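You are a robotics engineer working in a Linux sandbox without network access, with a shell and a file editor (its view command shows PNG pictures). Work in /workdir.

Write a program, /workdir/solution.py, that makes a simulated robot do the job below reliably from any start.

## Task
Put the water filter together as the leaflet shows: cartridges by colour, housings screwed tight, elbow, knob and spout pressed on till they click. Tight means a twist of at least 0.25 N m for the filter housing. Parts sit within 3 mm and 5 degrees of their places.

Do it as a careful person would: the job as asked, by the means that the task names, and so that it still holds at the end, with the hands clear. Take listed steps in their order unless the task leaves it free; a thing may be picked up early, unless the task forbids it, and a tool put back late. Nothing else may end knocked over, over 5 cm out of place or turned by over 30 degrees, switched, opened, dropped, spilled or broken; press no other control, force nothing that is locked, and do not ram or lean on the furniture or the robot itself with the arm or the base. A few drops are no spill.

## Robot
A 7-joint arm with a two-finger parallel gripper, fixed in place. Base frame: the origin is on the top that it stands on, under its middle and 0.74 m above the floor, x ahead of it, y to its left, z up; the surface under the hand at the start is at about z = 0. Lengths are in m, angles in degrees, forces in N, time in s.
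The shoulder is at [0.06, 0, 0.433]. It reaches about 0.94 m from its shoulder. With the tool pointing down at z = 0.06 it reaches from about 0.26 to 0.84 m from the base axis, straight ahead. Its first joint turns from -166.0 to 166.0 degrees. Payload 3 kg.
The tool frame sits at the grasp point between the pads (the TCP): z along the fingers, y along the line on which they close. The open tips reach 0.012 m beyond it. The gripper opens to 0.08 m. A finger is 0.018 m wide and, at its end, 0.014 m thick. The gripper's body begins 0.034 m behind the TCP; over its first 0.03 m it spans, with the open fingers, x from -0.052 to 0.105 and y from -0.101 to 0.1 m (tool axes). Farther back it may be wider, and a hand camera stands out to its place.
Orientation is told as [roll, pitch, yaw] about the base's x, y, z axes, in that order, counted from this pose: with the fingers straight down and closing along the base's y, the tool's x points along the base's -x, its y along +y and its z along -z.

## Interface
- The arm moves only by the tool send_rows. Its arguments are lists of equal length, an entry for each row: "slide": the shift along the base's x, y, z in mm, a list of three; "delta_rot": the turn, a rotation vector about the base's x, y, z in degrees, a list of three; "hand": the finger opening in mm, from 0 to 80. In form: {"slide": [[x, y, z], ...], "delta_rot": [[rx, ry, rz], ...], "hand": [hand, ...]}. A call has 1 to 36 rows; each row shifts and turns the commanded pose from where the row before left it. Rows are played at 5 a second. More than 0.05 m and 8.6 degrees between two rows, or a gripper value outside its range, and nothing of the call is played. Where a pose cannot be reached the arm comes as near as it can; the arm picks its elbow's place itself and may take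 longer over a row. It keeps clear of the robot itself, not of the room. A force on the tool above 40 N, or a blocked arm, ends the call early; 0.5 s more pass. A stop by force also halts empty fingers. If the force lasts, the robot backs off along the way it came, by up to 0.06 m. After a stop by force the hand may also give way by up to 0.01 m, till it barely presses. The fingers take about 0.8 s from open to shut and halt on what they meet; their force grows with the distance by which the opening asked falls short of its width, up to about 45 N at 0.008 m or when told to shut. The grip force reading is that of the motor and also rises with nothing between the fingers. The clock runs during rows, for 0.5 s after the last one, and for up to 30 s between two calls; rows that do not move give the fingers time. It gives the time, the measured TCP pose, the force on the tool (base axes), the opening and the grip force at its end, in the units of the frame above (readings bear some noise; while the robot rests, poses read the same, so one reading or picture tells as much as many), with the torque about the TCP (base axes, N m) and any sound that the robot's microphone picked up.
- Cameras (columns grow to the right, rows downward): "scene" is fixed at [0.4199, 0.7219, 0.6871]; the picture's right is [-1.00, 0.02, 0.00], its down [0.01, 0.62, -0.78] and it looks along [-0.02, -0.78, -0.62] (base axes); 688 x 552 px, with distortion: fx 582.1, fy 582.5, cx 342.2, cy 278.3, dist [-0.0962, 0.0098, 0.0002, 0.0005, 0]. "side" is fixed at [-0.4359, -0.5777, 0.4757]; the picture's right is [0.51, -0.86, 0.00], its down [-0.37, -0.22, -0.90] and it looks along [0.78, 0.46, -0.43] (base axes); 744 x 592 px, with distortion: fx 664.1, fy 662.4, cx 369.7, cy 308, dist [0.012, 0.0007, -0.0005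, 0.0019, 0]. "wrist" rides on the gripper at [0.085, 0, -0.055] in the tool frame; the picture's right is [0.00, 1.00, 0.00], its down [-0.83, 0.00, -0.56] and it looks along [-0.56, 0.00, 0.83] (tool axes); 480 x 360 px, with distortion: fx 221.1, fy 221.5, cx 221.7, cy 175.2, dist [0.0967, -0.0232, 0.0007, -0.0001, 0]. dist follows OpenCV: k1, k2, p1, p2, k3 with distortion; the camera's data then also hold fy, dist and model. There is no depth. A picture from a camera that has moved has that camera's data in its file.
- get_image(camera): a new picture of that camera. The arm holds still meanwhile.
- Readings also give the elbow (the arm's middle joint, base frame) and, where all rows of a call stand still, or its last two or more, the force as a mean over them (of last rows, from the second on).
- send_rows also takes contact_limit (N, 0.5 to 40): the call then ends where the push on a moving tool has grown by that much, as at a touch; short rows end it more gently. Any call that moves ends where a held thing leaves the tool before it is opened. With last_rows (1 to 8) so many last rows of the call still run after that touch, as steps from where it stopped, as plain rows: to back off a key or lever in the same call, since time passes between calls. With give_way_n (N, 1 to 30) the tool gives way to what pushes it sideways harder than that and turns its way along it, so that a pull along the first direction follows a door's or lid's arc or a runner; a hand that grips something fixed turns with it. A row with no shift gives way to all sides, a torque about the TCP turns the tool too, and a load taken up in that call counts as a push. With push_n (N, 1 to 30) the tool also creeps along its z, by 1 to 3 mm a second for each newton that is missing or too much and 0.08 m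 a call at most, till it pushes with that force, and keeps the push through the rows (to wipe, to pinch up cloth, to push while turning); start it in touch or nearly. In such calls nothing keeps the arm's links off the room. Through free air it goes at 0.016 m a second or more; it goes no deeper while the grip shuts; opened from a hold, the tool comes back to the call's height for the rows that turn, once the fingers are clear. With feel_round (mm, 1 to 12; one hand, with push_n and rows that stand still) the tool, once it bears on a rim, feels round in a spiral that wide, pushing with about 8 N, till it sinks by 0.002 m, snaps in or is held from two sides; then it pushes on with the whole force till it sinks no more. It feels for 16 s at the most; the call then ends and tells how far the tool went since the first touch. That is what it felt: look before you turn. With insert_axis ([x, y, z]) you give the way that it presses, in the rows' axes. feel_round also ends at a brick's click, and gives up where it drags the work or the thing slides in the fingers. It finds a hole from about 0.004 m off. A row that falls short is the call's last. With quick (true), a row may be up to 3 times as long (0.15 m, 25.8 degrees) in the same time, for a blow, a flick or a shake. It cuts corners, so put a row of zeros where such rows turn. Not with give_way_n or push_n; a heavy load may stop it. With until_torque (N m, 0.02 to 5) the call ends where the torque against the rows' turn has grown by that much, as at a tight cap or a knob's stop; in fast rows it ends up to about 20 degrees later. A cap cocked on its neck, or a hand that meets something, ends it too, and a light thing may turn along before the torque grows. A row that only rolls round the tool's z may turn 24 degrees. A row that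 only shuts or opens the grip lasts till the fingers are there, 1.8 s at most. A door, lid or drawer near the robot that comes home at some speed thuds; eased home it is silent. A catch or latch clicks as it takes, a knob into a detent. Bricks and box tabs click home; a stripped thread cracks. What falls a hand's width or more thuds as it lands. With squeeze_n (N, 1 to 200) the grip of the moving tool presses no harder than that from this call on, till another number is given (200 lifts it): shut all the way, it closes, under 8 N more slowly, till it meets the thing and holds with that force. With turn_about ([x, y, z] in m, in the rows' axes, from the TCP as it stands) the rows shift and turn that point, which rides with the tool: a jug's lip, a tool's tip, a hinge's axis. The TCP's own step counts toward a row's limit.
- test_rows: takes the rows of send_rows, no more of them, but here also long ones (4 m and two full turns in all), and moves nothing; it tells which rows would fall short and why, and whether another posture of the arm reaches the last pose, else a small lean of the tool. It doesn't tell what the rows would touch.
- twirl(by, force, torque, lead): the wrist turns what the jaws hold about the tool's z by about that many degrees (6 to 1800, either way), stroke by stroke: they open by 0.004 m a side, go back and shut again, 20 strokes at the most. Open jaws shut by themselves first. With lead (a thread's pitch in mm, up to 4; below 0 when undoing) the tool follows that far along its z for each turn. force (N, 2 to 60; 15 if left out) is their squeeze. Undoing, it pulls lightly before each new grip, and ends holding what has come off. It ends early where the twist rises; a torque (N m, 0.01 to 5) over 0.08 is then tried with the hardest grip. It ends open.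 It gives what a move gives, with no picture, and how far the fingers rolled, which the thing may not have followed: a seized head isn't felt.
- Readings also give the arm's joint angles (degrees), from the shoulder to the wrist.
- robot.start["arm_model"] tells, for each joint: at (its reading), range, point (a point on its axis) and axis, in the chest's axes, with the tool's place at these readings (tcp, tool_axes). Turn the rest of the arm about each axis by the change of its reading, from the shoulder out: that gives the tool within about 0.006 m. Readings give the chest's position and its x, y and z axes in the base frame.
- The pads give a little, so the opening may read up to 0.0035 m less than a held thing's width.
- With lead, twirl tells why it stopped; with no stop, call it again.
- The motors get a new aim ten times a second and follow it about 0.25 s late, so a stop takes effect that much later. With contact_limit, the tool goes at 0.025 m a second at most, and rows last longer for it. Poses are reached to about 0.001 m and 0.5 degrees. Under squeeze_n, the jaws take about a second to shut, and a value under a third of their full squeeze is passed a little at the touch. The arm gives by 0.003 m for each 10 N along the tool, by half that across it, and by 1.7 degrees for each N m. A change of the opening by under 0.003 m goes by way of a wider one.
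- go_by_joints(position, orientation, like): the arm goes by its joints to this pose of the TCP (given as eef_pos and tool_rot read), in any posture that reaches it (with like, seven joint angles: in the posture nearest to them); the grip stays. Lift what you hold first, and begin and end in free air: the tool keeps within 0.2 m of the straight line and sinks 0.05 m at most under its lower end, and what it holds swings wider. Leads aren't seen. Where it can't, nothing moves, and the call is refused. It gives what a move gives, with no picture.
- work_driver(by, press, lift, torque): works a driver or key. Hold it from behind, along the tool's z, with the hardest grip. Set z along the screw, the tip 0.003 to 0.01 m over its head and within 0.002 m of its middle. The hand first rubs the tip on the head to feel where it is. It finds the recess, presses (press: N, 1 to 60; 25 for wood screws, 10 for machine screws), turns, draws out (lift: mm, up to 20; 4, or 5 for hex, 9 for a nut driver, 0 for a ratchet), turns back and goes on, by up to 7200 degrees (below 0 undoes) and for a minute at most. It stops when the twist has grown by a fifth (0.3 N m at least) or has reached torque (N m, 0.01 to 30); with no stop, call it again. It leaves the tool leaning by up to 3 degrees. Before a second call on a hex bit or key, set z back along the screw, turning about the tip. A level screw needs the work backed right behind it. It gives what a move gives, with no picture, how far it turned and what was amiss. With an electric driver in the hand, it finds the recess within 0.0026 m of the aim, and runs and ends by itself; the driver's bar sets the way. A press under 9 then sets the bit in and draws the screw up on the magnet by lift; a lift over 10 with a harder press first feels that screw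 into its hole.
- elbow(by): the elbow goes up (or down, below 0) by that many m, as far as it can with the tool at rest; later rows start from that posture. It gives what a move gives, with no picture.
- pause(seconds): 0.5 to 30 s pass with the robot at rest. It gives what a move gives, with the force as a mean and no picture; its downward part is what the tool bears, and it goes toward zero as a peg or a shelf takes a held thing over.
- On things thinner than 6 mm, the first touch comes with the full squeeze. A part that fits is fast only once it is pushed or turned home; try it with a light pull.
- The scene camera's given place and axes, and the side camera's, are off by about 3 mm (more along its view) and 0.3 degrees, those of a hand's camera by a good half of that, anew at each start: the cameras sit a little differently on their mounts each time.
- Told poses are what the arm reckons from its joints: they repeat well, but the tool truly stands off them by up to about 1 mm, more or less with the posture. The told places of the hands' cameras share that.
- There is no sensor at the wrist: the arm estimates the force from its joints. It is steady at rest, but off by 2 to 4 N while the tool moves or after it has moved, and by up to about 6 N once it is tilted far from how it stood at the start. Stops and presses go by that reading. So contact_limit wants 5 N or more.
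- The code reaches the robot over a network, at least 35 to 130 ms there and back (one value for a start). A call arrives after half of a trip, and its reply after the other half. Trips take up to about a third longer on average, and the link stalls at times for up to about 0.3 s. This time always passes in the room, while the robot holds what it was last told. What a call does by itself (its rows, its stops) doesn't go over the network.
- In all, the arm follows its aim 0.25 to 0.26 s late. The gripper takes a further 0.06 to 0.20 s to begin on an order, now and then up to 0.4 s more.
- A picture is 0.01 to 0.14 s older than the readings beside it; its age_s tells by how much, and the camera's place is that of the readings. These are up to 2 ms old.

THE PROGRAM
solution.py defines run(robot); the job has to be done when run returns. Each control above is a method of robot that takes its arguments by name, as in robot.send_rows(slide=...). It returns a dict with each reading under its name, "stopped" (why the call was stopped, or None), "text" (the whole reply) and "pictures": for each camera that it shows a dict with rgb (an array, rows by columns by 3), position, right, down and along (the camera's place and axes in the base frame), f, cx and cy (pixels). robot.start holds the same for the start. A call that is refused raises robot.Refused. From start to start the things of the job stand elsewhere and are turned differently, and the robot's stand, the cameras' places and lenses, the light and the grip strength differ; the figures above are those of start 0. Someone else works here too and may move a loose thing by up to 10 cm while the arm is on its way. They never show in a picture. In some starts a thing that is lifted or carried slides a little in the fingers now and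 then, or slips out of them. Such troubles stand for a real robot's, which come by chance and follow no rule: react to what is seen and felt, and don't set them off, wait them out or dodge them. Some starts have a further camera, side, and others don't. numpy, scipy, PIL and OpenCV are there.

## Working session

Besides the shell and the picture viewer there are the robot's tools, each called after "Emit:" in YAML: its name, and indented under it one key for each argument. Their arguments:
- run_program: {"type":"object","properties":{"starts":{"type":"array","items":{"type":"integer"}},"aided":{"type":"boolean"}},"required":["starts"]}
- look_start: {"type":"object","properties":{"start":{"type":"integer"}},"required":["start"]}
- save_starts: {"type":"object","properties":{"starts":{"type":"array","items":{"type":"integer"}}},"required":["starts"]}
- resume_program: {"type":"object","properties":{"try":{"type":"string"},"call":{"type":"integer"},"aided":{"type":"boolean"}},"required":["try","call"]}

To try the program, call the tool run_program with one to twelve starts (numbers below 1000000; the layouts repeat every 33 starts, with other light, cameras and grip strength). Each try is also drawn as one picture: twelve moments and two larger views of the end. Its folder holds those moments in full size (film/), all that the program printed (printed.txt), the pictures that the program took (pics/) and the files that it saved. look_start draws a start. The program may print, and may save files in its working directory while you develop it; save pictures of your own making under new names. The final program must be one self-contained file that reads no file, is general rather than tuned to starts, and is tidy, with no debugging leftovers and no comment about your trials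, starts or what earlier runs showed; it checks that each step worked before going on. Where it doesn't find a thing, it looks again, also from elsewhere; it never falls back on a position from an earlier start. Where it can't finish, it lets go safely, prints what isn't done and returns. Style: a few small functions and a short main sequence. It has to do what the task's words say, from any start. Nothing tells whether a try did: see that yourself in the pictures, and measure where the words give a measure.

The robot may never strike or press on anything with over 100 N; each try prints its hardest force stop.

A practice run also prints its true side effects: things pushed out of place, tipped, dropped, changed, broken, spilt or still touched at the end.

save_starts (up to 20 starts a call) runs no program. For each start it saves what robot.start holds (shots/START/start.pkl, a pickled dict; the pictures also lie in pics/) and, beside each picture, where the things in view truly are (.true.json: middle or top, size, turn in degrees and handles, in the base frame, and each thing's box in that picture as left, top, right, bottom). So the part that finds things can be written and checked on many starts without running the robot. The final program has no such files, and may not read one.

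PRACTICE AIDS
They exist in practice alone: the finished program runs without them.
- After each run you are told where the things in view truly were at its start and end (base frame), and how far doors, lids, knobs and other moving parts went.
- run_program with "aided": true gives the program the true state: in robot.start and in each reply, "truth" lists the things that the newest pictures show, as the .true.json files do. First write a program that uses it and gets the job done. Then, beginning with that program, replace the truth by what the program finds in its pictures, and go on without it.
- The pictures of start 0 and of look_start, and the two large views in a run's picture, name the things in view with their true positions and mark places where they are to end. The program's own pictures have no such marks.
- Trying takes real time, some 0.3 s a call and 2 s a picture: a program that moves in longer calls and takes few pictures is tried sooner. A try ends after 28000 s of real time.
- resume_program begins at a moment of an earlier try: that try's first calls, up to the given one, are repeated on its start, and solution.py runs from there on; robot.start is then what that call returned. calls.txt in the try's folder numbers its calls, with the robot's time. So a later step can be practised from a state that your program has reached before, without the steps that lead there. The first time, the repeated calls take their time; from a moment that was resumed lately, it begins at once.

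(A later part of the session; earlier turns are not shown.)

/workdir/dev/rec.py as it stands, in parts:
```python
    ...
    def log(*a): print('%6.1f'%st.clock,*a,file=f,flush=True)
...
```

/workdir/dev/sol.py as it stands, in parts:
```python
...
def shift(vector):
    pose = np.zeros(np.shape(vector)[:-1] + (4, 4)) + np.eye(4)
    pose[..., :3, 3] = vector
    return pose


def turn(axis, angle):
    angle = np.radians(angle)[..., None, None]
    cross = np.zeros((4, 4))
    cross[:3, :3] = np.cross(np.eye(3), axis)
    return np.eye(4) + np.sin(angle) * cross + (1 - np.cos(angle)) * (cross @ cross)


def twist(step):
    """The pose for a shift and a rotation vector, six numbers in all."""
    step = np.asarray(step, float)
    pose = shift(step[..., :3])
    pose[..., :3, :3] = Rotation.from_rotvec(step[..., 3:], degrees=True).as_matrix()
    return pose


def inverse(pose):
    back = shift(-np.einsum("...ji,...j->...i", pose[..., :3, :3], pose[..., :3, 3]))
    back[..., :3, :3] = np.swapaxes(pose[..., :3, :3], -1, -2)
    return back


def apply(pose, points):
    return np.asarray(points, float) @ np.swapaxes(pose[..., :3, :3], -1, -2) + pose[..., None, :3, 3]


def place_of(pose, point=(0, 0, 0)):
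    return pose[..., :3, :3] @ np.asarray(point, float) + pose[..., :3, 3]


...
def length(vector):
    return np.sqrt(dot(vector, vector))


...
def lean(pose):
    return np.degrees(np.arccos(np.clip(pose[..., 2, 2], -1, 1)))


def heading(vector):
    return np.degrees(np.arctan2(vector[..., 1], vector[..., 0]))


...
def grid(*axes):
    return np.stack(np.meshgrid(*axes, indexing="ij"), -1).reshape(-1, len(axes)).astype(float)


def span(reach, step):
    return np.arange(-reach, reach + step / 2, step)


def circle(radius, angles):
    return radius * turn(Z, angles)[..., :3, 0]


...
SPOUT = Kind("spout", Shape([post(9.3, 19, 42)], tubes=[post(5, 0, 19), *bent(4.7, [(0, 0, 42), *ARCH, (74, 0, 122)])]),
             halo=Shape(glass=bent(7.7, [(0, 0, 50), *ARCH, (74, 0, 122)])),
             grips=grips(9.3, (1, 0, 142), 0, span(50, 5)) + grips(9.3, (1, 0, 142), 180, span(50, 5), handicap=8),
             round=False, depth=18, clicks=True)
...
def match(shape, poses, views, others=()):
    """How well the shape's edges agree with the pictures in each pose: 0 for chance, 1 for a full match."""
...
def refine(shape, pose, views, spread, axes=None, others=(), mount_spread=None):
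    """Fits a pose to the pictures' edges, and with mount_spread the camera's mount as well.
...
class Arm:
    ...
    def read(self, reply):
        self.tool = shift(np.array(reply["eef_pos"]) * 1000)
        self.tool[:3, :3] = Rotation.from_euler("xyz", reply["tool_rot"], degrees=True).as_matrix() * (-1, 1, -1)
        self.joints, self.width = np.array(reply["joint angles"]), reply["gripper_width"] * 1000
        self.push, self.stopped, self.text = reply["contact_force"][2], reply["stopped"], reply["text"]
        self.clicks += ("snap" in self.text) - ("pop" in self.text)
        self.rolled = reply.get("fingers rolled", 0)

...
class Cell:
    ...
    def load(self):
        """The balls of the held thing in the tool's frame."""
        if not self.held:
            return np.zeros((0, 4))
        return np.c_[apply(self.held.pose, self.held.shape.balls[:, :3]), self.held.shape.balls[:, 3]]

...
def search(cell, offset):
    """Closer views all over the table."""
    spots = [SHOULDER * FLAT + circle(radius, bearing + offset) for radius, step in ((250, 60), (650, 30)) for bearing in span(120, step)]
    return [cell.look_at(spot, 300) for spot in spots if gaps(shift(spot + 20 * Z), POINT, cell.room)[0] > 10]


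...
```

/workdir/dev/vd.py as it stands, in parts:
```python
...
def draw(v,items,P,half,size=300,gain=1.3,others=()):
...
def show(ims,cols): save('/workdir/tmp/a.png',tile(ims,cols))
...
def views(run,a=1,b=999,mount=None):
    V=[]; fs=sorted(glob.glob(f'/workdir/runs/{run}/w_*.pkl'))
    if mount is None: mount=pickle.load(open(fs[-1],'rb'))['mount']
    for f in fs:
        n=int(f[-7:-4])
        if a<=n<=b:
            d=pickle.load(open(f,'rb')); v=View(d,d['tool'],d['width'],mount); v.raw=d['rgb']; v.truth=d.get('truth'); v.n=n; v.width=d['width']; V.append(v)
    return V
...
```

View /workdir/tmp/a.png

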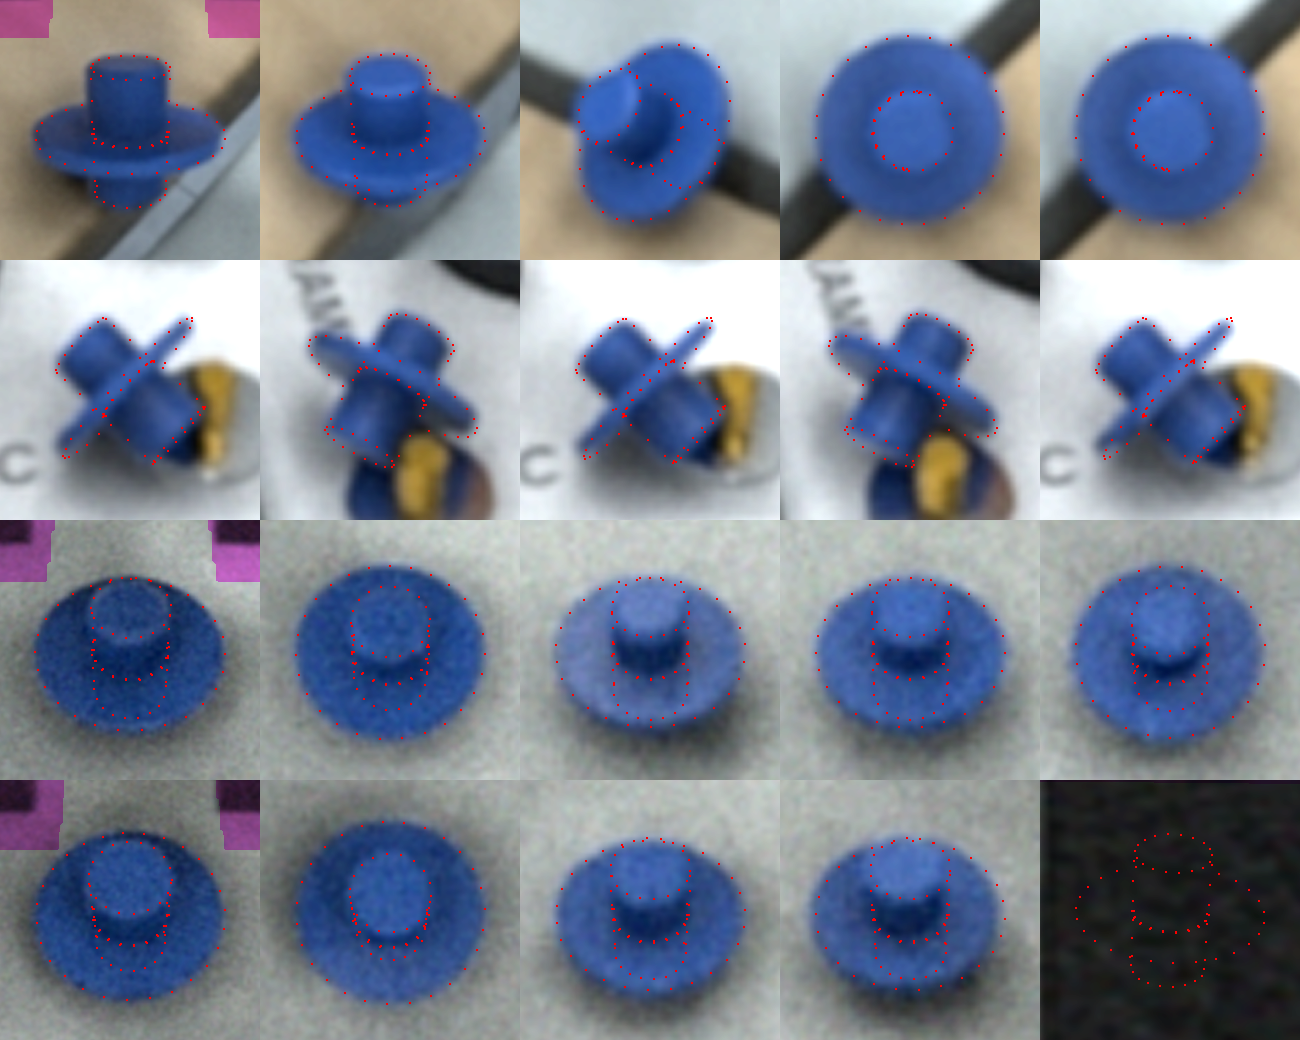

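```bash
cd /workdir/runs; python3 - <<'E'
import glob,re
for r in sorted(glob.glob('02[1-5]_*')):
    try: L=open(r+'/log.txt').read().split('\n')
    except: continue
    last=None; n=0
    for i,l in enumerate(L):
        m=re.search(r'>> pick  <([a-z ]+) ',l)
        if m: last=(m.group(1),float(l.split()[0]),n); n+=1
        if 'left the tool' in l and 'TROUBLE' not in l:
            p=re.search(r'\| p (\S+ \S+ \S+) r .* w (\S+)',l)
            print(r,last,'t=%s'%l.split()[0],l.split()[2],p.group(1),p.group(2),'thud' in l)
E
```

```text
021_start80 ('seal', 171.3, 0) t=196.0 send 317.3 277.1 44.8 69.8 False
023_start113 ('knob', 1305.9, 16) t=1323.2 go_b 100.2 402.5 122.8 0.0 True
023_start124 ('stopper', 656.7, 7) t=657.9 go_b 93.9 441.7 109.8 0.0 False
023_start126 ('screen', 245.5, 1) t=295.9 send 275.0 -77.0 67.6 12.9 False
023_start126 ('screen', 245.5, 1) t=297.6 go_b 338.5 -124.1 116.4 0.0 False
023_start126 ('elbow', 1785.2, 17) t=1786.0 send -126.4 -329.6 99.7 0.0 False
023_start128 ('housing', 633.1, 9) t=777.9 send 195.4 736.3 193.4 0.0 False
025_start104 ('stopper', 550.0, 7) t=554.9 go_b 164.5 492.6 232.6 0.0 True
025_start109 ('white cartridge', 777.8, 6) t=820.4 send 539.3 369.6 155.7 0.0 False
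025_start109 ('stopper', 1048.0, 11) t=1049.2 go_b 414.8 -368.5 102.3 0.0 False
025_start111 ('stopper', 910.6, 7) t=916.9 go_b 234.4 323.9 247.8 0.0 True
```

```bash
cd /workdir/dev; cat q14.py; echo ------; cat q16.py
```

```text
from vd import *
import re
for run in sorted(glob.glob('/workdir/runs/02[35]*')):
    L=open(run+'/log.txt').read().split('\n'); run=run.split('/')[-1]; on=False
    for i,l in enumerate(L):
        if '>> pick  <spout' in l:
            on=True; g=l.split('>')[3].split(); print(run,'pick',' '.join(l.split()[4:12]),'grip',g[:7])
        if on and ('set_in' in l or 'TROUBLE' in l or 'snap' in l): print('     ',l[:90]); on=on and 'snap' in l
        if on and ' view ' in l: n=int(l.split()[-1])
        if on and '   held ' in l:
            d=pickle.load(open(f'/workdir/runs/{run}/w_{n:03d}.pkl','rb')); t=[t for t in d['truth'] if 'spout' in t['name']]
            print('    ',n,' '.join(l.split()[2:5]),'lean',l.split()[-3],'| true in tool',t and (apply(inverse(d['tool']),[np.array(t[0]['centre'])*1000])[0].round(1),t[0].get('tilt')))
------
from vd import *
import re
N=0
for run in sorted(glob.glob('/workdir/runs/02[35]*')):
    L=open(run+'/log.txt').read().split('\n'); run=run.split('/')[-1]; cur=None
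    for i,l in enumerate(L):
        if ' view ' in l and '#' in l: n=int(l.split()[-1]); 
        m=re.search(r'\| p (\S+) (\S+) (\S+) r (\S+) (\S+) (\S+) .* w (\S+)',l)
        if '>> pick  <' in l and 'base' not in l:
            name=l.split('<')[1].split()[0]; d=pickle.load(open(f'/workdir/runs/{run}/w_{n:03d}.pkl','rb'))
            key={'white':'white','black':'black','orange':'orange','housing':'filter housing','seal':'seal'}.get(name,name)
            T=[t for t in d['truth'] if key in t['name']]
            # tool at the grip: the pose two rows before
            G=[re.search(r'\| p (\S+) (\S+) (\S+) r',x) for x in L[max(0,i-6):i] if 'send 0.0 0.0 0.0 n1' in x]
            cur=None
            if T and G:
                tool=d['tool'].copy(); tool[:3,3]=[float(x) for x in G[-1].groups()]
                t=min(T,key=lambda t:length(np.array(t['centre'])*1000-tool[:3,3])); cur=(name,key,apply(inverse(tool),[np.array(t['centre'])*1000])[0],t.get('tilt'),180-lean(tool)); N+=1; first=True
        if cur and '   held ' in l and first:
            first=False
            d=pickle.load(open(f'/workdir/runs/{run}/w_{n:03d}.pkl','rb')); T=[t for t in d['truth'] if cur[1] in t['name']]
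            if T:
                t=min(T,key=lambda t:length(np.array(t['centre'])*1000-d['tool'][:3,3])); p=apply(inverse(d['tool']),[np.array(t['centre'])*1000])[0]
                dw=d['tool'][:3,:3]@(p-cur[2]); 
                if length((p-cur[2])[::2])>2.8 or t.get('tilt',0)>3.5: print(run[-3:],n,cur[0],'pitch %.0f'%cur[4],'in tool',cur[2].round(0),'change',(p-cur[2]).round(1),'dz %.1f'%dw[2],'tilt',cur[3],'->',t.get('tilt'),'est lean',l.split()[-3])
print(N)
```

```bash
cd /workdir/dev; cat > q19.py <<'E'
# collects held cases: anchor pose, held views, truth-based foot error
from vd import *
import re
cases=[]
for run in sorted(glob.glob('/workdir/runs/02[345]*')):
    L=open(run+'/log.txt').read().split('\n'); run=run.split('/')[-1]; cur=None
    for i,l in enumerate(L):
        if ' view ' in l and '#' in l: n=int(l.split()[-1])
        if '>> pick  <' in l and 'base' not in l:
            name=l.split('<')[1].split('>')[0]; m=re.match(r'([a-z ]+) (\S+) (\S+) (\S+) lean (\S+) yaw (\S+)',name); kind=m.group(1)
            d=pickle.load(open(f'/workdir/runs/{run}/w_{n:03d}.pkl','rb'))
            G=[re.search(r'\| p (\S+) (\S+) (\S+) r',x) for x in L[max(0,i-6):i] if 'send 0.0 0.0 0.0 n1' in x]
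            cur=None
            key={'housing':'filter housing'}.get(kind,kind.split()[0])
            T=[t for t in d['truth'] if key in t['name']]
            if G and T:
                tool=d['tool'].copy(); tool[:3,3]=[float(x) for x in G[-1].groups()]
                t=min(T,key=lambda t:length(np.array(t['centre'])*1000-tool[:3,3]))
                pose=shift([float(x) for x in m.group(2,3,4)])@turn(Z,float(m.group(6)))
                cur=dict(run=run,kind=kind,key=key,tool=tool,pose=pose,lean=float(m.group(5)),true=t,pre=n,views=[],est=[]); cases.append(cur)
        if cur and '   held ' in l:
            cur['views'].append(n); cur['est'].append([float(x) for x in l.split()[2:5]])
        if cur and ('>> set_in' in l or 'TROUBLE' in l or '>> set_down' in l): cur=None
pickle.dump(cases,open('held.pkl','wb'))
for c in cases:
    if c['kind']=='spout' and c['views']:
        out=[]
        p0=apply(inverse(c['tool']),[np.array(c['true']['centre'])*1000])[0]
        for n in c['views'][:3]:
            d=pickle.load(open(f"/workdir/runs/{c['run']}/w_{n:03d}.pkl",'rb')); t=[t for t in d['truth'] if 'spout' in t['name']]
            out.append(t and ((apply(inverse(d['tool']),[np.array(t[0]['centre'])*1000])[0]-p0).round(0),t[0].get('tilt')))
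        print(c['run'],'pitch %.0f'%(180-lean(c['tool'])),'lean',c['lean'],c['true'].get('tilt'),p0.round(0),len(c['views']),*out)
E
python3 q19.py
```

```text
023_start101 pitch 23 lean 2.0 3 [-8. -0. 65.] 2 (array([-0.,  1.,  1.]), 1) (array([-1., -0.,  1.]), 1)
023_start110 pitch 3 lean 2.7 2 [-33.  -2.  55.] 2 (array([1., 1., 0.]), 1) (array([1., 0., 1.]), 0)
023_start113 pitch 12 lean 2.1 3 [-41.   1.  49.] 2 (array([-2., -1., -1.]), 1) (array([-2., -1., -1.]), 1)
023_start115 pitch 24 lean 1.5 3 [-6. -2. 66.] 2 (array([-2.,  2., -0.]), 1) (array([-0.,  2.,  0.]), 1)
023_start115 pitch 17 lean 2.4 2 [-45.   2.  48.] 2 (array([ 0.,  1., -1.]), 1) (array([-0.,  1., -2.]), 0)
023_start126 pitch 19 lean 1.7 3 [-14.  -1.  63.] 2 (array([ 1.,  1., -0.]), 1) (array([ 0.,  1., -0.]), 1)
025_start102 pitch 8 lean 2.3 3 [-25.  -0.  63.] 3 (array([ 1.,  0., -0.]), 0) (array([1., 0., 0.]), 2) (array([ 0.,  0., -0.]), 2)
025_start104 pitch 18 lean 2.0 3 [-14.  -0.  66.] 2 (array([ 0., -0.,  0.]), 1) (array([ 0.,  0., -0.]), 1)
025_start108 pitch 13 lean 2.2 3 [-19.  -0.  64.] 7 (array([0., 0., 0.]), 1) (array([-0.,  0.,  1.]), 1) (array([ 0., -0.,  1.]), 1)
025_start109 pitch 4 lean 1.2 3 [-29.  -2.  59.] 2 (array([-0.,  1., -0.]), 1) (array([-1.,  1., -0.]), 1)
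025_start111 pitch 18 lean 2.1 3 [-12.   1.  66.] 7 (array([-1., -1., -0.]), 0) (array([-0., -1., -0.]), 2) (array([-1., -1., -0.]), 3)
025_start119 pitch 1 lean 1.5 3 [-34.  -1.  58.] 2 (array([-1.,  1.,  0.]), 1) (array([-1.,  1., -1.]), 0)
025_start120 pitch 3 lean 2.2 3 [-28.   2.  60.] 2 (array([-1., -1., -1.]), 1) (array([-1., -0., -0.]), 1)
025_start122 pitch 8 lean 1.9 3 [-24.  -1.  62.] 2 (array([-0.,  1., -1.]), 1) (array([-1.,  1.,  0.]), 0)
025_start128 pitch 8 lean 1.8 3 [-24.  -1.  63.] 2 (array([ 1.,  0., -0.]), 1) (array([1., 1., 0.]), 1)
025_start129 pitch 9 lean 1.7 3 [-23.   0.  63.] 2 (array([-1.,  0., -0.]), 1) (array([-1., -1., -0.]), 2)
025_start131 pitch 13 lean 1.8 3 [-18.   1.  64.] 2 (array([ 0., -1., -0.]), 1) (array([-0., -1.,  0.]), 1)
025_start132 pitch 18 lean 2.0 3 [-12.   1.  66.] 2 (array([-1., -0.,  0.]), 0) (array([-1., -1., -0.]), 0)
```

```bash
cd /workdir/dev; python3 q14.py | awk '/^0/{p=($1~/025_start(108|111|120)/)} p' | cut -c1-150; python3 q16.py | cut -c1-170; grep -A28 ">> pick  <spout" ../runs/025_start120/log.txt | cut -c1-150 | head -60
```

```text
025_start108 pick 377.4 -208.4 15.0 lean 2.2 yaw -266.9 L0.48> grip ['0.2', '0.0', '144.9', 'lean', '15.0', 'yaw', '0.0']
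     202 39.9 1.7 142.9 lean 0.6 | true in tool (array([-18.2,   0.1,  64. ]), 1)
     203 37.3 1.5 145.8 lean 1.0 | true in tool (array([-18.7,  -0. ,  65. ]), 1)
     204 38.6 1.7 145.4 lean 0.2 | true in tool (array([-18.6,  -0.4,  64.3]), 1)
     205 37.9 1.7 145.5 lean 0.2 | true in tool (array([-18.6,  -0. ,  64.4]), 1)
     206 36.7 1.6 144.7 lean 0.8 | true in tool (array([-19.8,   0.3,  63.4]), 0)
     207 40.2 1.4 143.7 lean 1.3 | true in tool (array([-19.7,   0.4,  63.4]), 1)
     208 34.6 1.6 146.3 lean 2.1 | true in tool (array([-20.2,   0.2,  63.3]), 1)
      1586.8 #926 send 0.0 0.0 -1.2 n1 | p 376.3 101.6 179.9 r -0 -13 -175 F 4 3 2 w 9.5 heard: 
      1591.5 >> set_in  150.0 20.0 36.0 lean 0.0 yaw -90.0 -> <spout 376.8 100.7 29.5 lean 0.4 y
025_start111 pick 506.0 112.2 15.0 lean 2.1 yaw -226.3 L0.55> grip ['-0.0', '0.0', '144.8', 'lean', '20.0', 'yaw', '0.0']
     317 47.3 1.5 138.5 lean 1.4 | true in tool (array([-13.4,   0. ,  65.5]), 0)
     318 43.1 1.1 138.7 lean 1.4 | true in tool (array([-12.6,  -0.4,  65.6]), 2)
     319 39.8 1.4 141.6 lean 1.9 | true in tool (array([-13.7,  -0.5,  65.6]), 3)
     320 43.1 0.7 144.2 lean 1.3 | true in tool (array([-14.8,  -1. ,  65.7]), 4)
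     321 37.7 0.1 145.7 lean 2.3 | true in tool (array([-14.4,  -0.9,  65. ]), 3)
     322 41.0 0.1 146.1 lean 1.1 | true in tool (array([-15. ,  -1.3,  66. ]), 4)
     323 34.0 0.2 148.0 lean 2.9 | true in tool (array([-14.9,  -1.4,  64.6]), 3)
      2083.7 TROUBLE the spout does not click
025_start120 pick 371.1 -229.9 15.2 lean 2.2 yaw 86.2 L0.51> grip ['0.7', '0.0', '145.0', 'lean', '5.0', 'yaw', '0.0']
     277 11.1 0.7 145.1 lean 0.8 | true in tool (array([-29.4,   1.1,  59.8]), 1)
     278 -1.9 0.4 144.5 lean 5.1 | true in tool (array([-29.,   2.,  60.]), 1)
      1963.5 TROUBLE the spout does not click
108 45 seal pitch 40 in tool [-7. 27. 12.] change [ 1.3 -2.3 -0.8] dz 1.4 tilt 0 -> 4 est lean 0.9
110 231 spout pitch 19 in tool [-13.  -0.  65.] change [ 4.  -0.3  2.9] dz -4.1 tilt 2 -> 6 est lean 4.6
110 257 spout pitch 43 in tool [15. -1. 66.] change [12.5  1.3 -0.9] dz -7.9 tilt 2 -> 9 est lean 3.0
113 175 elbow pitch 25 in tool [ 8. 10.  1.] change [-0.5 -1.1 -0.5] dz -0.2 tilt 90 -> 15 est lean 12.9
115 128 stopper pitch 15 in tool [-5.  1. 16.] change [-0.7 -0.7  3.5] dz -3.6 tilt 0 -> 1 est lean 0.6
115 185 screen pitch 11 in tool [-14.   0.  12.] change [-4.1 -0.4  0. ] dz -3.6 tilt 71 -> 2 est lean 5.6
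124 72 seal pitch 20 in tool [-3. 26. 10.] change [ 2.  -1.6 -0.8] dz 1.4 tilt 0 -> 4 est lean 1.6
126 152 seal pitch 25 in tool [ -3. -26.  10.] change [-1.4  0.1 -1.1] dz 0.4 tilt 0 -> 4 est lean 8.7
131 42 seal pitch 45 in tool [-9. 24.  6.] change [4.  1.  2.6] dz 1.0 tilt 0 -> 2 est lean 0.6
131 54 seal pitch 15 in tool [ 3. 26.  9.] change [-3.2 -0.2  0.2] dz 0.6 tilt 0 -> 0 est lean 1.1
104 126 stopper pitch 5 in tool [-1. -0. 16.] change [-0.4  0.   0.2] dz -0.2 tilt 180 -> 180 est lean 0.3
108 172 screen pitch 24 in tool [ 6.  1. 19.] change [-1.5 -0.2  0.1] dz 0.6 tilt 0 -> 5 est lean 0.4
108 180 elbow pitch 25 in tool [7. 9. 2.] change [ 0.7 -0.5  0.3] dz 0.4 tilt 90 -> 15 est lean 14.6
109 40 stopper pitch 20 in tool [-6.  1. 16.] change [-1.3 -0.8  3.8] dz -4.0 tilt 0 -> 1 est lean 2.6
109 195 stopper pitch 9 in tool [ 8.  0. 16.] change [-0.6  0.4 -0.3] dz 0.6 tilt 42 -> 4 est lean 0.1
111 125 seal pitch 30 in tool [ -4. -26.  10.] change [-11.1   4.7  14.8] dz -18.4 tilt 0 -> 35 est lean 0.3
119 58 seal pitch 20 in tool [ 5. 26. 11.] change [ 0.7 -0.9 -0. ] dz -0.2 tilt 0 -> 5 est lean 4.0
119 120 stopper pitch 10 in tool [-2.  0. 15.] change [-1.2 -0.3  4.1] dz -4.2 tilt 0 -> 0 est lean 0.8
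120 141 stopper pitch 4 in tool [-1. -1. 14.] change [-0.1  0.4 -0.4] dz 0.4 tilt 0 -> 5 est lean 1.7
120 149 stopper pitch 16 in tool [-4. -1. 15.] change [0.8 0.5 0.3] dz -0.1 tilt 0 -> 6 est lean 2.6
120 190 screen pitch 25 in tool [ 8. -0. 18.] change [-2.4  1.3  0.9] dz 0.2 tilt 0 -> 4 est lean 0.3
120 212 elbow pitch 55 in tool [-6.  1.  8.] change [-0.2 -0.5  0.1] dz -0.2 tilt 6 -> 5 est lean 1.3
120 225 elbow pitch 50 in tool [6. 1. 8.] change [-0.  -1.1  0.2] dz -0.1 tilt 6 -> 6 est lean 0.9
122 63 seal pitch 25 in tool [  4. -28.  10.] change [-1.6  3.1 -1. ] dz 1.6 tilt 0 -> 5 est lean 4.9
122 131 stopper pitch 5 in tool [-2. -1. 14.] change [ 1.   0.7 -0.4] dz 0.5 tilt 0 -> 4 est lean 0.6
122 139 stopper pitch 20 in tool [ 5. -1. 16.] change [0.8 2.2 3.8] dz -3.8 tilt 0 -> 4 est lean 0.5
128 48 seal pitch 20 in tool [ -3. -25.   9.] change [-4.2 -0.8  2.6] dz -3.9 tilt 0 -> 9 est lean 12.9
128 75 black pitch 5 in tool [ 1. -1. 33.] change [-0.4  0.4 11.5] dz -11.4 tilt 0 -> 0 est lean 1.4
128 149 screen pitch 40 in tool [-13.  -2.  18.] change [0.2 1.  0.1] dz 0.0 tilt 0 -> 5 est lean 0.9
129 163 seal pitch 16 in tool [ 3. 26. 12.] change [ 0.8 -0.7 -0.9] dz 0.7 tilt 0 -> 5 est lean 3.4
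131 61 seal pitch 20 in tool [ 4. 26.  9.] change [-4.3 -1.4  1.3] dz 0.3 tilt 0 -> 1 est lean 0.6
131 175 elbow pitch 0 in tool [-2.  2.  1.] change [-0.7 -2.  -0.6] dz 0.6 tilt 90 -> 90 est lean 91.1
131 181 elbow pitch 25 in tool [7. 6. 2.] change [ 0.5  3.2 -0.4] dz 0.9 tilt 90 -> 15 est lean 11.7
352
1940.1 >> pick  <spout 371.1 -229.9 15.2 lean 2.2 yaw 86.2 L0.51> 0.7 0.0 145.0 lean 5.0 yaw 0.0 9.30 -33.8 -6.1 -3.3 158.7 5.6 28.4 -127.0  ->  (0s)
1941.6 #1229 go_b dq 1 | p 361.7 -215.9 312.3 r -2 -4 87 F 1 -1 -2 w 9.5
1943.4 #1230 go_b dq 1 | p 425.9 7.3 297.2 r -0 -3 155 F 0 1 -2 w 9.5
1945.1 #1231 go_b dq 1 | p 344.2 221.4 281.1 r -0 -5 -136 F 0 1 1 w 9.5
1945.1 #1233 view 277
1945.1 >> refit_base   ->  (0s)
1945.1    base 223.9 315.2 0.0 lean 0.0 yaw -46.2
1945.1 >> refit_held   ->  (0s)
1945.1    held 11.1 0.7 145.1 lean 343.4 220.3 135.6 lean 0.8 yaw -136.6
1946.8 #1234 send -2.3 -1.3 -69.6 n4 | p 341.7 220.3 211.8 r -0 -4 -136 F 1 -1 -0 w 9.5
1946.8 #1235 view 278
1946.8 >> refit_base   ->  (0s)
1946.8    base 223.9 315.2 0.0 lean 0.0 yaw -46.2
1946.8 >> refit_held   ->  (0s)
1946.8    held -1.9 0.4 144.5 lean 332.6 212.2 67.8 lean 5.1 yaw -135.9
1947.7 #1236 send 0.1 0.0 -6.3 n1 | p 342.4 220.1 205.6 r -0 1 -136 F 2 -0 -0 w 9.5
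1948.9 #1237 send -0.9 0.0 -4.1 n3 | p 341.2 219.9 202.0 r -0 1 -136 F 1 -0 1 w 9.5
1952.0 #1238 send 0.5 0.4 -22.5 n12 | p 341.4 220.8 180.6 r -0 1 -136 F -0 1 1 w 9.5 stopped in row 12: F changed by as much as was asked; the command
1952.0 >> lower   ->  (0s)
1952.8 #1239 send 0.0 0.0 -1.2 n1 | p 341.1 220.6 180.6 r -0 1 -136 F 0 0 3 w 9.5
1953.6 #1240 send 0.0 0.0 -1.2 n1 | p 341.4 220.7 180.5 r -0 1 -136 F -1 -0 6 w 9.5
1954.4 #1241 send 0.0 0.0 -1.2 n1 | p 341.6 220.9 180.5 r -0 1 -136 F -2 -1 10 w 9.5
1955.1 #1242 send 0.0 0.0 -1.2 n1 | p 341.4 220.4 180.5 r -0 1 -136 F -2 0 12 w 9.5
1955.9 #1243 send 0.0 0.0 -1.2 n1 | p 341.5 221.0 180.5 r -0 1 -136 F -2 -1 18 w 9.5
1956.7 #1244 send 0.0 0.0 -1.2 n1 | p 341.7 220.8 180.5 r -0 1 -136 F -1 -1 20 w 9.5
1957.4 #1245 send 0.0 0.0 -1.2 n1 | p 341.9 220.7 180.5 r -0 1 -136 F -2 -1 23 w 9.5
1958.2 #1246 send 0.0 0.0 -1.2 n1 | p 342.1 221.3 180.7 r -0 1 -136 F -2 -2 25 w 9.5
1959.0 #1247 send 0.0 0.0 -1.2 n1 | p 342.6 221.3 180.6 r -0 1 -136 F -2 -2 27 w 9.5
1959.8 #1248 send 0.0 0.0 -1.2 n1 | p 342.9 221.8 180.6 r -0 2 -136 F -1 -2 33 w 9.5
```

```bash
cd /workdir/dev; cat > q20.py <<'E'
from vd import *
C=[c for c in pickle.load(open('held.pkl','rb')) if c['kind']=='spout' and c['views']]
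ims=[]
for c in C:
    if c['run'][-3:] in('108','111','120') and c['run'][:3]=='025':
        V=views(c['run'],c['views'][0],c['views'][1])
        held=inverse(c['tool'])@c['pose']@turn(Y,2)
        for v in V:
            p=v.tool@held
            ims.append(draw(v,[],place_of(p,(0,0,40)),50,390,1.3))
            ims.append(draw(v,[(SPOUT.shape,p)],place_of(p,(0,0,40)),50,390,1.3))
show(ims,4)
E
python3 q20.py
```

```text
(no output)
```

View /workdir/tmp/a.png

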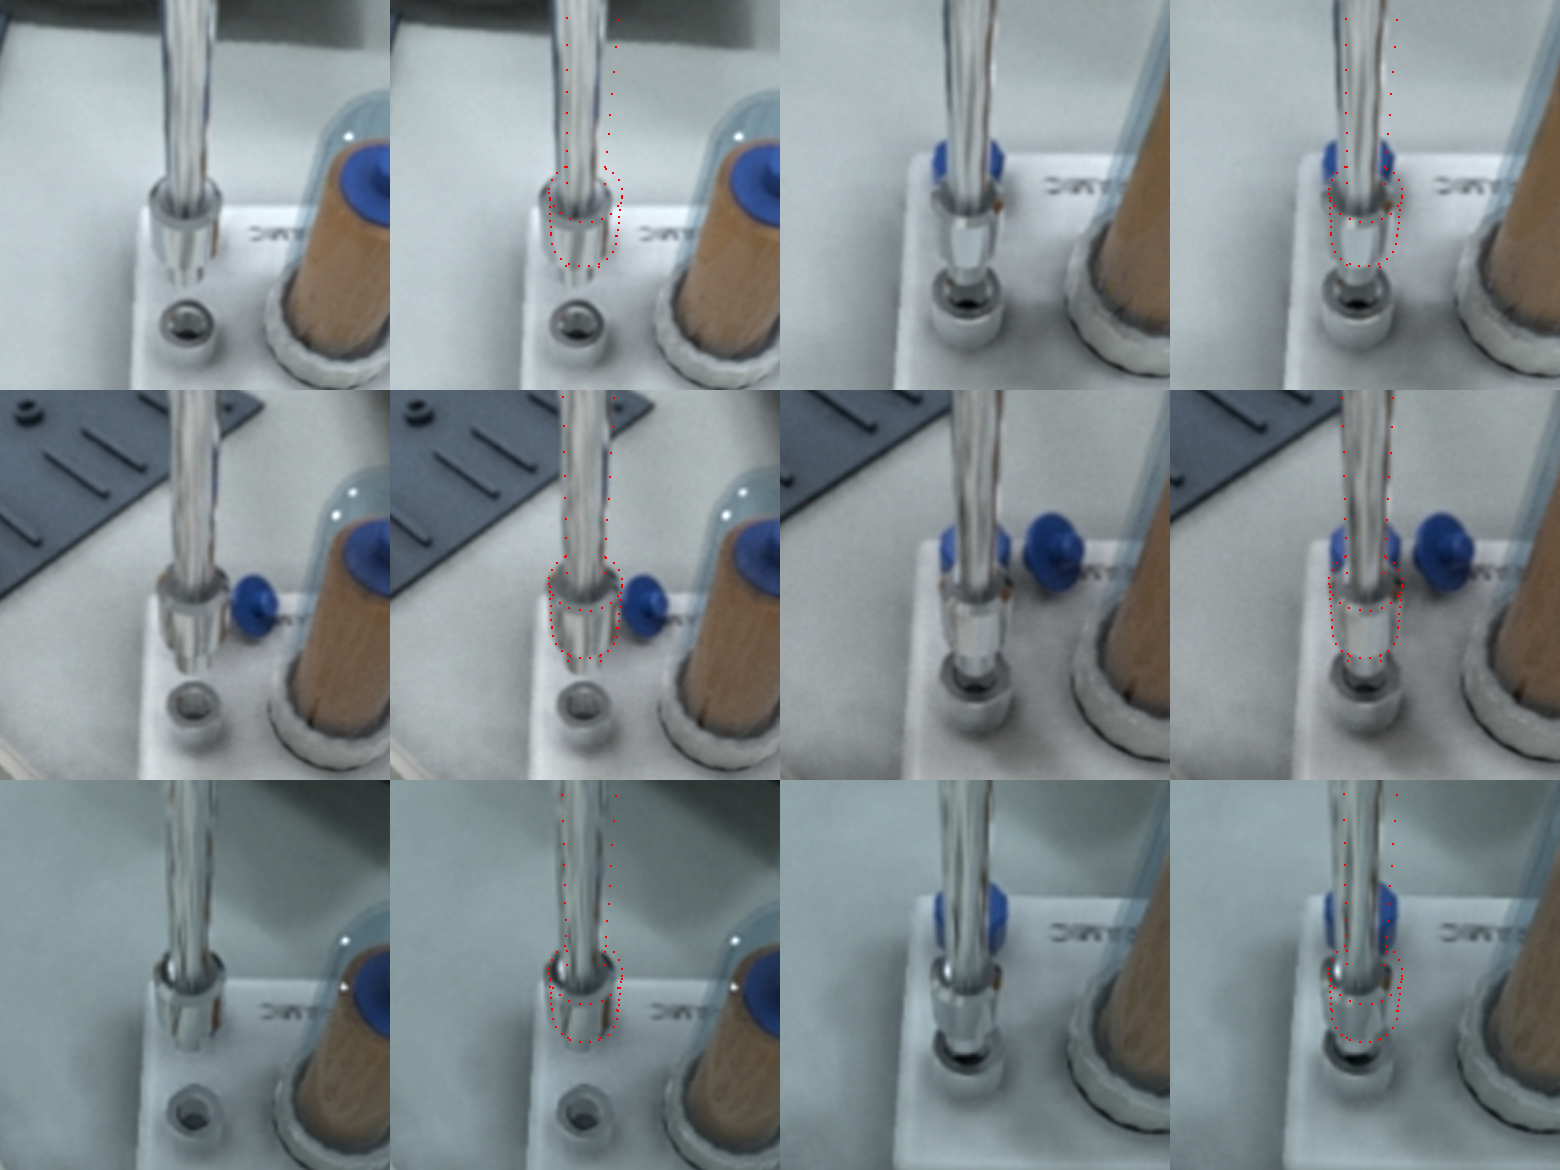

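```bash
cd /workdir/dev; cat > q21.py <<'E'
from vd import *
import re
import matplotlib; matplotlib.use('Agg'); import matplotlib.pyplot as plt
E
python3 q21.py 2>&1 | tail -1
cat > q21.py <<'E'
from vd import *
import re
from multiprocessing import Pool
# spout picks: exact anchors recomputed from the views before the pick
def one(run):
    L=open(f'/workdir/runs/{run}/log.txt').read().split('\n'); out=[]; cur=None
    for i,l in enumerate(L):
        if ' view ' in l and '#' in l: n=int(l.split()[-1])
        if '>> pick  <spout' in l:
            m=re.match(r'(\S+) (\S+) (\S+) lean (\S+) yaw (\S+)',l.split('<spout ')[1])
            V=views(run,n-3,n); G=[re.search(r'\| p (\S+) (\S+) (\S+) r',x) for x in L[max(0,i-6):i] if 'send 0.0 0.0 0.0 n1' in x]
            pose=shift([float(x) for x in m.group(1,2,3)])@turn(Z,float(m.group(5)))@turn(Y,float(m.group(4)))
            pose=refine(SPOUT.shape,pose,V[:3],(1.5,1.5,.3,1,1,1))
            tool=V[-1].tool.copy(); tool[:3,3]=[float(x) for x in G[-1].groups()]
            t=[t for t in V[-1].truth if 'spout' in t['name']]
            cur=dict(run=run,anchor=inverse(tool)@pose,views=[],p0=t and apply(inverse(tool),[np.array(t[0]['centre'])*1000])[0],pitch=180-lean(tool),snap=None); out.append(cur)
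        if cur and '   held ' in l: cur['views'].append(n)
        if cur and 'snap' in l and cur['snap'] is None: cur['snap']=[float(x) for x in re.search(r'\| p (\S+) (\S+) (\S+) r (\S+) (\S+) (\S+)',l).groups()]
        if cur and '   base ' in l and cur['snap'] is None: cur['base']=[float(l.split()[k]) for k in(2,3,8)]
        if cur and ('>> set_in' in l or 'TROUBLE' in l or '>> set_down' in l): cur=None
    return [c for c in out if c['views']]
R=[r.split('/')[-1] for r in sorted(glob.glob('/workdir/runs/02[2345]*'))]
with Pool(4) as p: C=sum(p.map(one,R),[])
pickle.dump(C,open('spouts.pkl','wb')); print(len(C))
E
nproc; python3 q21.py
cat > q22.py <<'E'
from vd import *
C=pickle.load(open('spouts.pkl','rb')); ims=[]
for c in C:
    V=views(c['run'],c['views'][0],c['views'][:3][-1])[:2]; row=[]
    tr=[]
    for v in V:
        axes = shift(place_of(v.tool)) @ turn(Z, heading(v.tool[:3, 1]) - 90)
        a=c['anchor'].copy(); a=shift(-Y*place_of(a,(0,0,142))[1])@a
        p=refine(SPOUT.shape,v.tool@a,[v],(.01,.4,.01,.5,.01,1),axes)
        slips=grid([0],[0],np.arange(4,-12.1,-1),[0],span(10,.25),[0])
        s=match(SPOUT.shape,axes@twist(slips)@inverse(axes)@p,[v]).reshape(17,-1); row.append(s)
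        t=[t for t in v.truth if 'spout' in t['name']]
        tr.append(t and len(c['p0']) and (apply(inverse(v.tool),[np.array(t[0]['centre'])*1000])[0]-c['p0']).round(0))
    err=''
    if c['snap']:
        T=shift(c['snap'][:3]); T[:3,:3]=Rotation.from_euler('xyz',c['snap'][3:],degrees=True).as_matrix()*(-1,1,-1)
        err=(inverse(axes)[:3,:3]@(place_of(shift((*c['base'][:2],0))@turn(Z,c['base'][2]),(150,20,36))-place_of(T@a))).round(0)
    s=sum(row)/len(row); k=np.unravel_index(s.argmax(),s.shape)
    print(c['run'],'pitch %.0f'%c['pitch'],'true',tr[0],'anchor %.2f'%s[4,40],'best %.2f'%s.max(),'dz',4-k[0],'swing',k[1]/4-10,'| dz0 best %.2f at %.2f'%(s[4].max(),s[4].argmax()/4-10),'snap err',err)
    im=np.vstack([(r-r.max()+.2)/.2 for r in row+[s]]); im=cv2.applyColorMap(cv2.resize((np.clip(im,0,1)*255).astype(np.uint8),(324,204),interpolation=0),cv2.COLORMAP_JET)[...,::-1].copy()
    for j in range(3): cv2.circle(im,(162,18+68*j),3,(255,255,255),1)
    cv2.putText(im,c['run'][1:3]+c['run'][-3:],(2,14),0,.5,(255,255,255),1); ims.append(im)
show(ims,5)
E
python3 q22.py
```

```text
ModuleNotFoundError: No module named 'matplotlib'
2
18
023_start101 pitch 23 true [-0.  1.  1.] anchor 0.35 best 0.40 dz -3 swing -0.75 | dz0 best 0.37 at -1.25 snap err [6. 0. 1.]
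023_start110 pitch 3 true [1. 1. 0.] anchor 0.38 best 0.41 dz -7 swing -1.0 | dz0 best 0.39 at 0.75 snap err [-5. -2.  2.]
023_start113 pitch 12 true [-2. -1. -1.] anchor 0.43 best 0.45 dz -4 swing -0.5 | dz0 best 0.44 at 0.25 snap err [ 1. -0.  2.]
023_start115 pitch 24 true [-2.  2. -0.] anchor 0.36 best 0.40 dz -2 swing -0.5 | dz0 best 0.37 at 0.50 snap err [1. 0. 1.]
023_start115 pitch 17 true [ 0.  1. -1.] anchor 0.35 best 0.38 dz -9 swing -1.5 | dz0 best 0.35 at 0.00 snap err [1. 4. 2.]
023_start126 pitch 19 true [ 1.  1. -0.] anchor 0.38 best 0.43 dz -3 swing -0.5 | dz0 best 0.39 at 0.25 snap err [0. 1. 3.]
025_start102 pitch 8 true [ 1.  0. -0.] anchor 0.33 best 0.37 dz -1 swing -1.5 | dz0 best 0.36 at -1.00 snap err [ 3. -1.  0.]
025_start104 pitch 18 true [ 0. -0.  0.] anchor 0.40 best 0.43 dz -1 swing 0.0 | dz0 best 0.42 at 0.25 snap err [1. 0. 1.]
025_start108 pitch 13 true [0. 0. 0.] anchor 0.34 best 0.41 dz -6 swing -1.0 | dz0 best 0.37 at 0.75 snap err [4. 1. 1.]
025_start109 pitch 4 true [-0.  1. -0.] anchor 0.31 best 0.37 dz 3 swing 0.0 | dz0 best 0.34 at -1.00 snap err [1. 1. 2.]
025_start111 pitch 18 true [-1. -1. -0.] anchor 0.32 best 0.36 dz -5 swing -0.75 | dz0 best 0.34 at 1.00 snap err 
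025_start119 pitch 1 true [-1.  1.  0.] anchor 0.32 best 0.44 dz -10 swing -1.25 | dz0 best 0.37 at 1.25 snap err [-2.  0.  1.]
025_start120 pitch 3 true [-1. -1. -1.] anchor 0.39 best 0.40 dz 0 swing 0.5 | dz0 best 0.40 at 0.50 snap err 
025_start122 pitch 8 true [-0.  1. -1.] anchor 0.37 best 0.40 dz -5 swing -2.25 | dz0 best 0.38 at -0.50 snap err [4. 0. 1.]
025_start128 pitch 8 true [ 1.  0. -0.] anchor 0.41 best 0.48 dz -5 swing -0.5 | dz0 best 0.45 at 0.75 snap err [1. 0. 1.]
025_start129 pitch 9 true [-1.  0. -0.] anchor 0.41 best 0.43 dz -1 swing -0.5 | dz0 best 0.43 at -0.50 snap err [ 2. -0.  0.]
025_start131 pitch 13 true [ 0. -1. -0.] anchor 0.39 best 0.39 dz 0 swing 0.0 | dz0 best 0.39 at 0.00 snap err [4. 1. 1.]
025_start132 pitch 18 true [-1. -0.  0.] anchor 0.34 best 0.42 dz -4 swing -0.75 | dz0 best 0.37 at 1.00 snap err [-2. -0.  0.]
```

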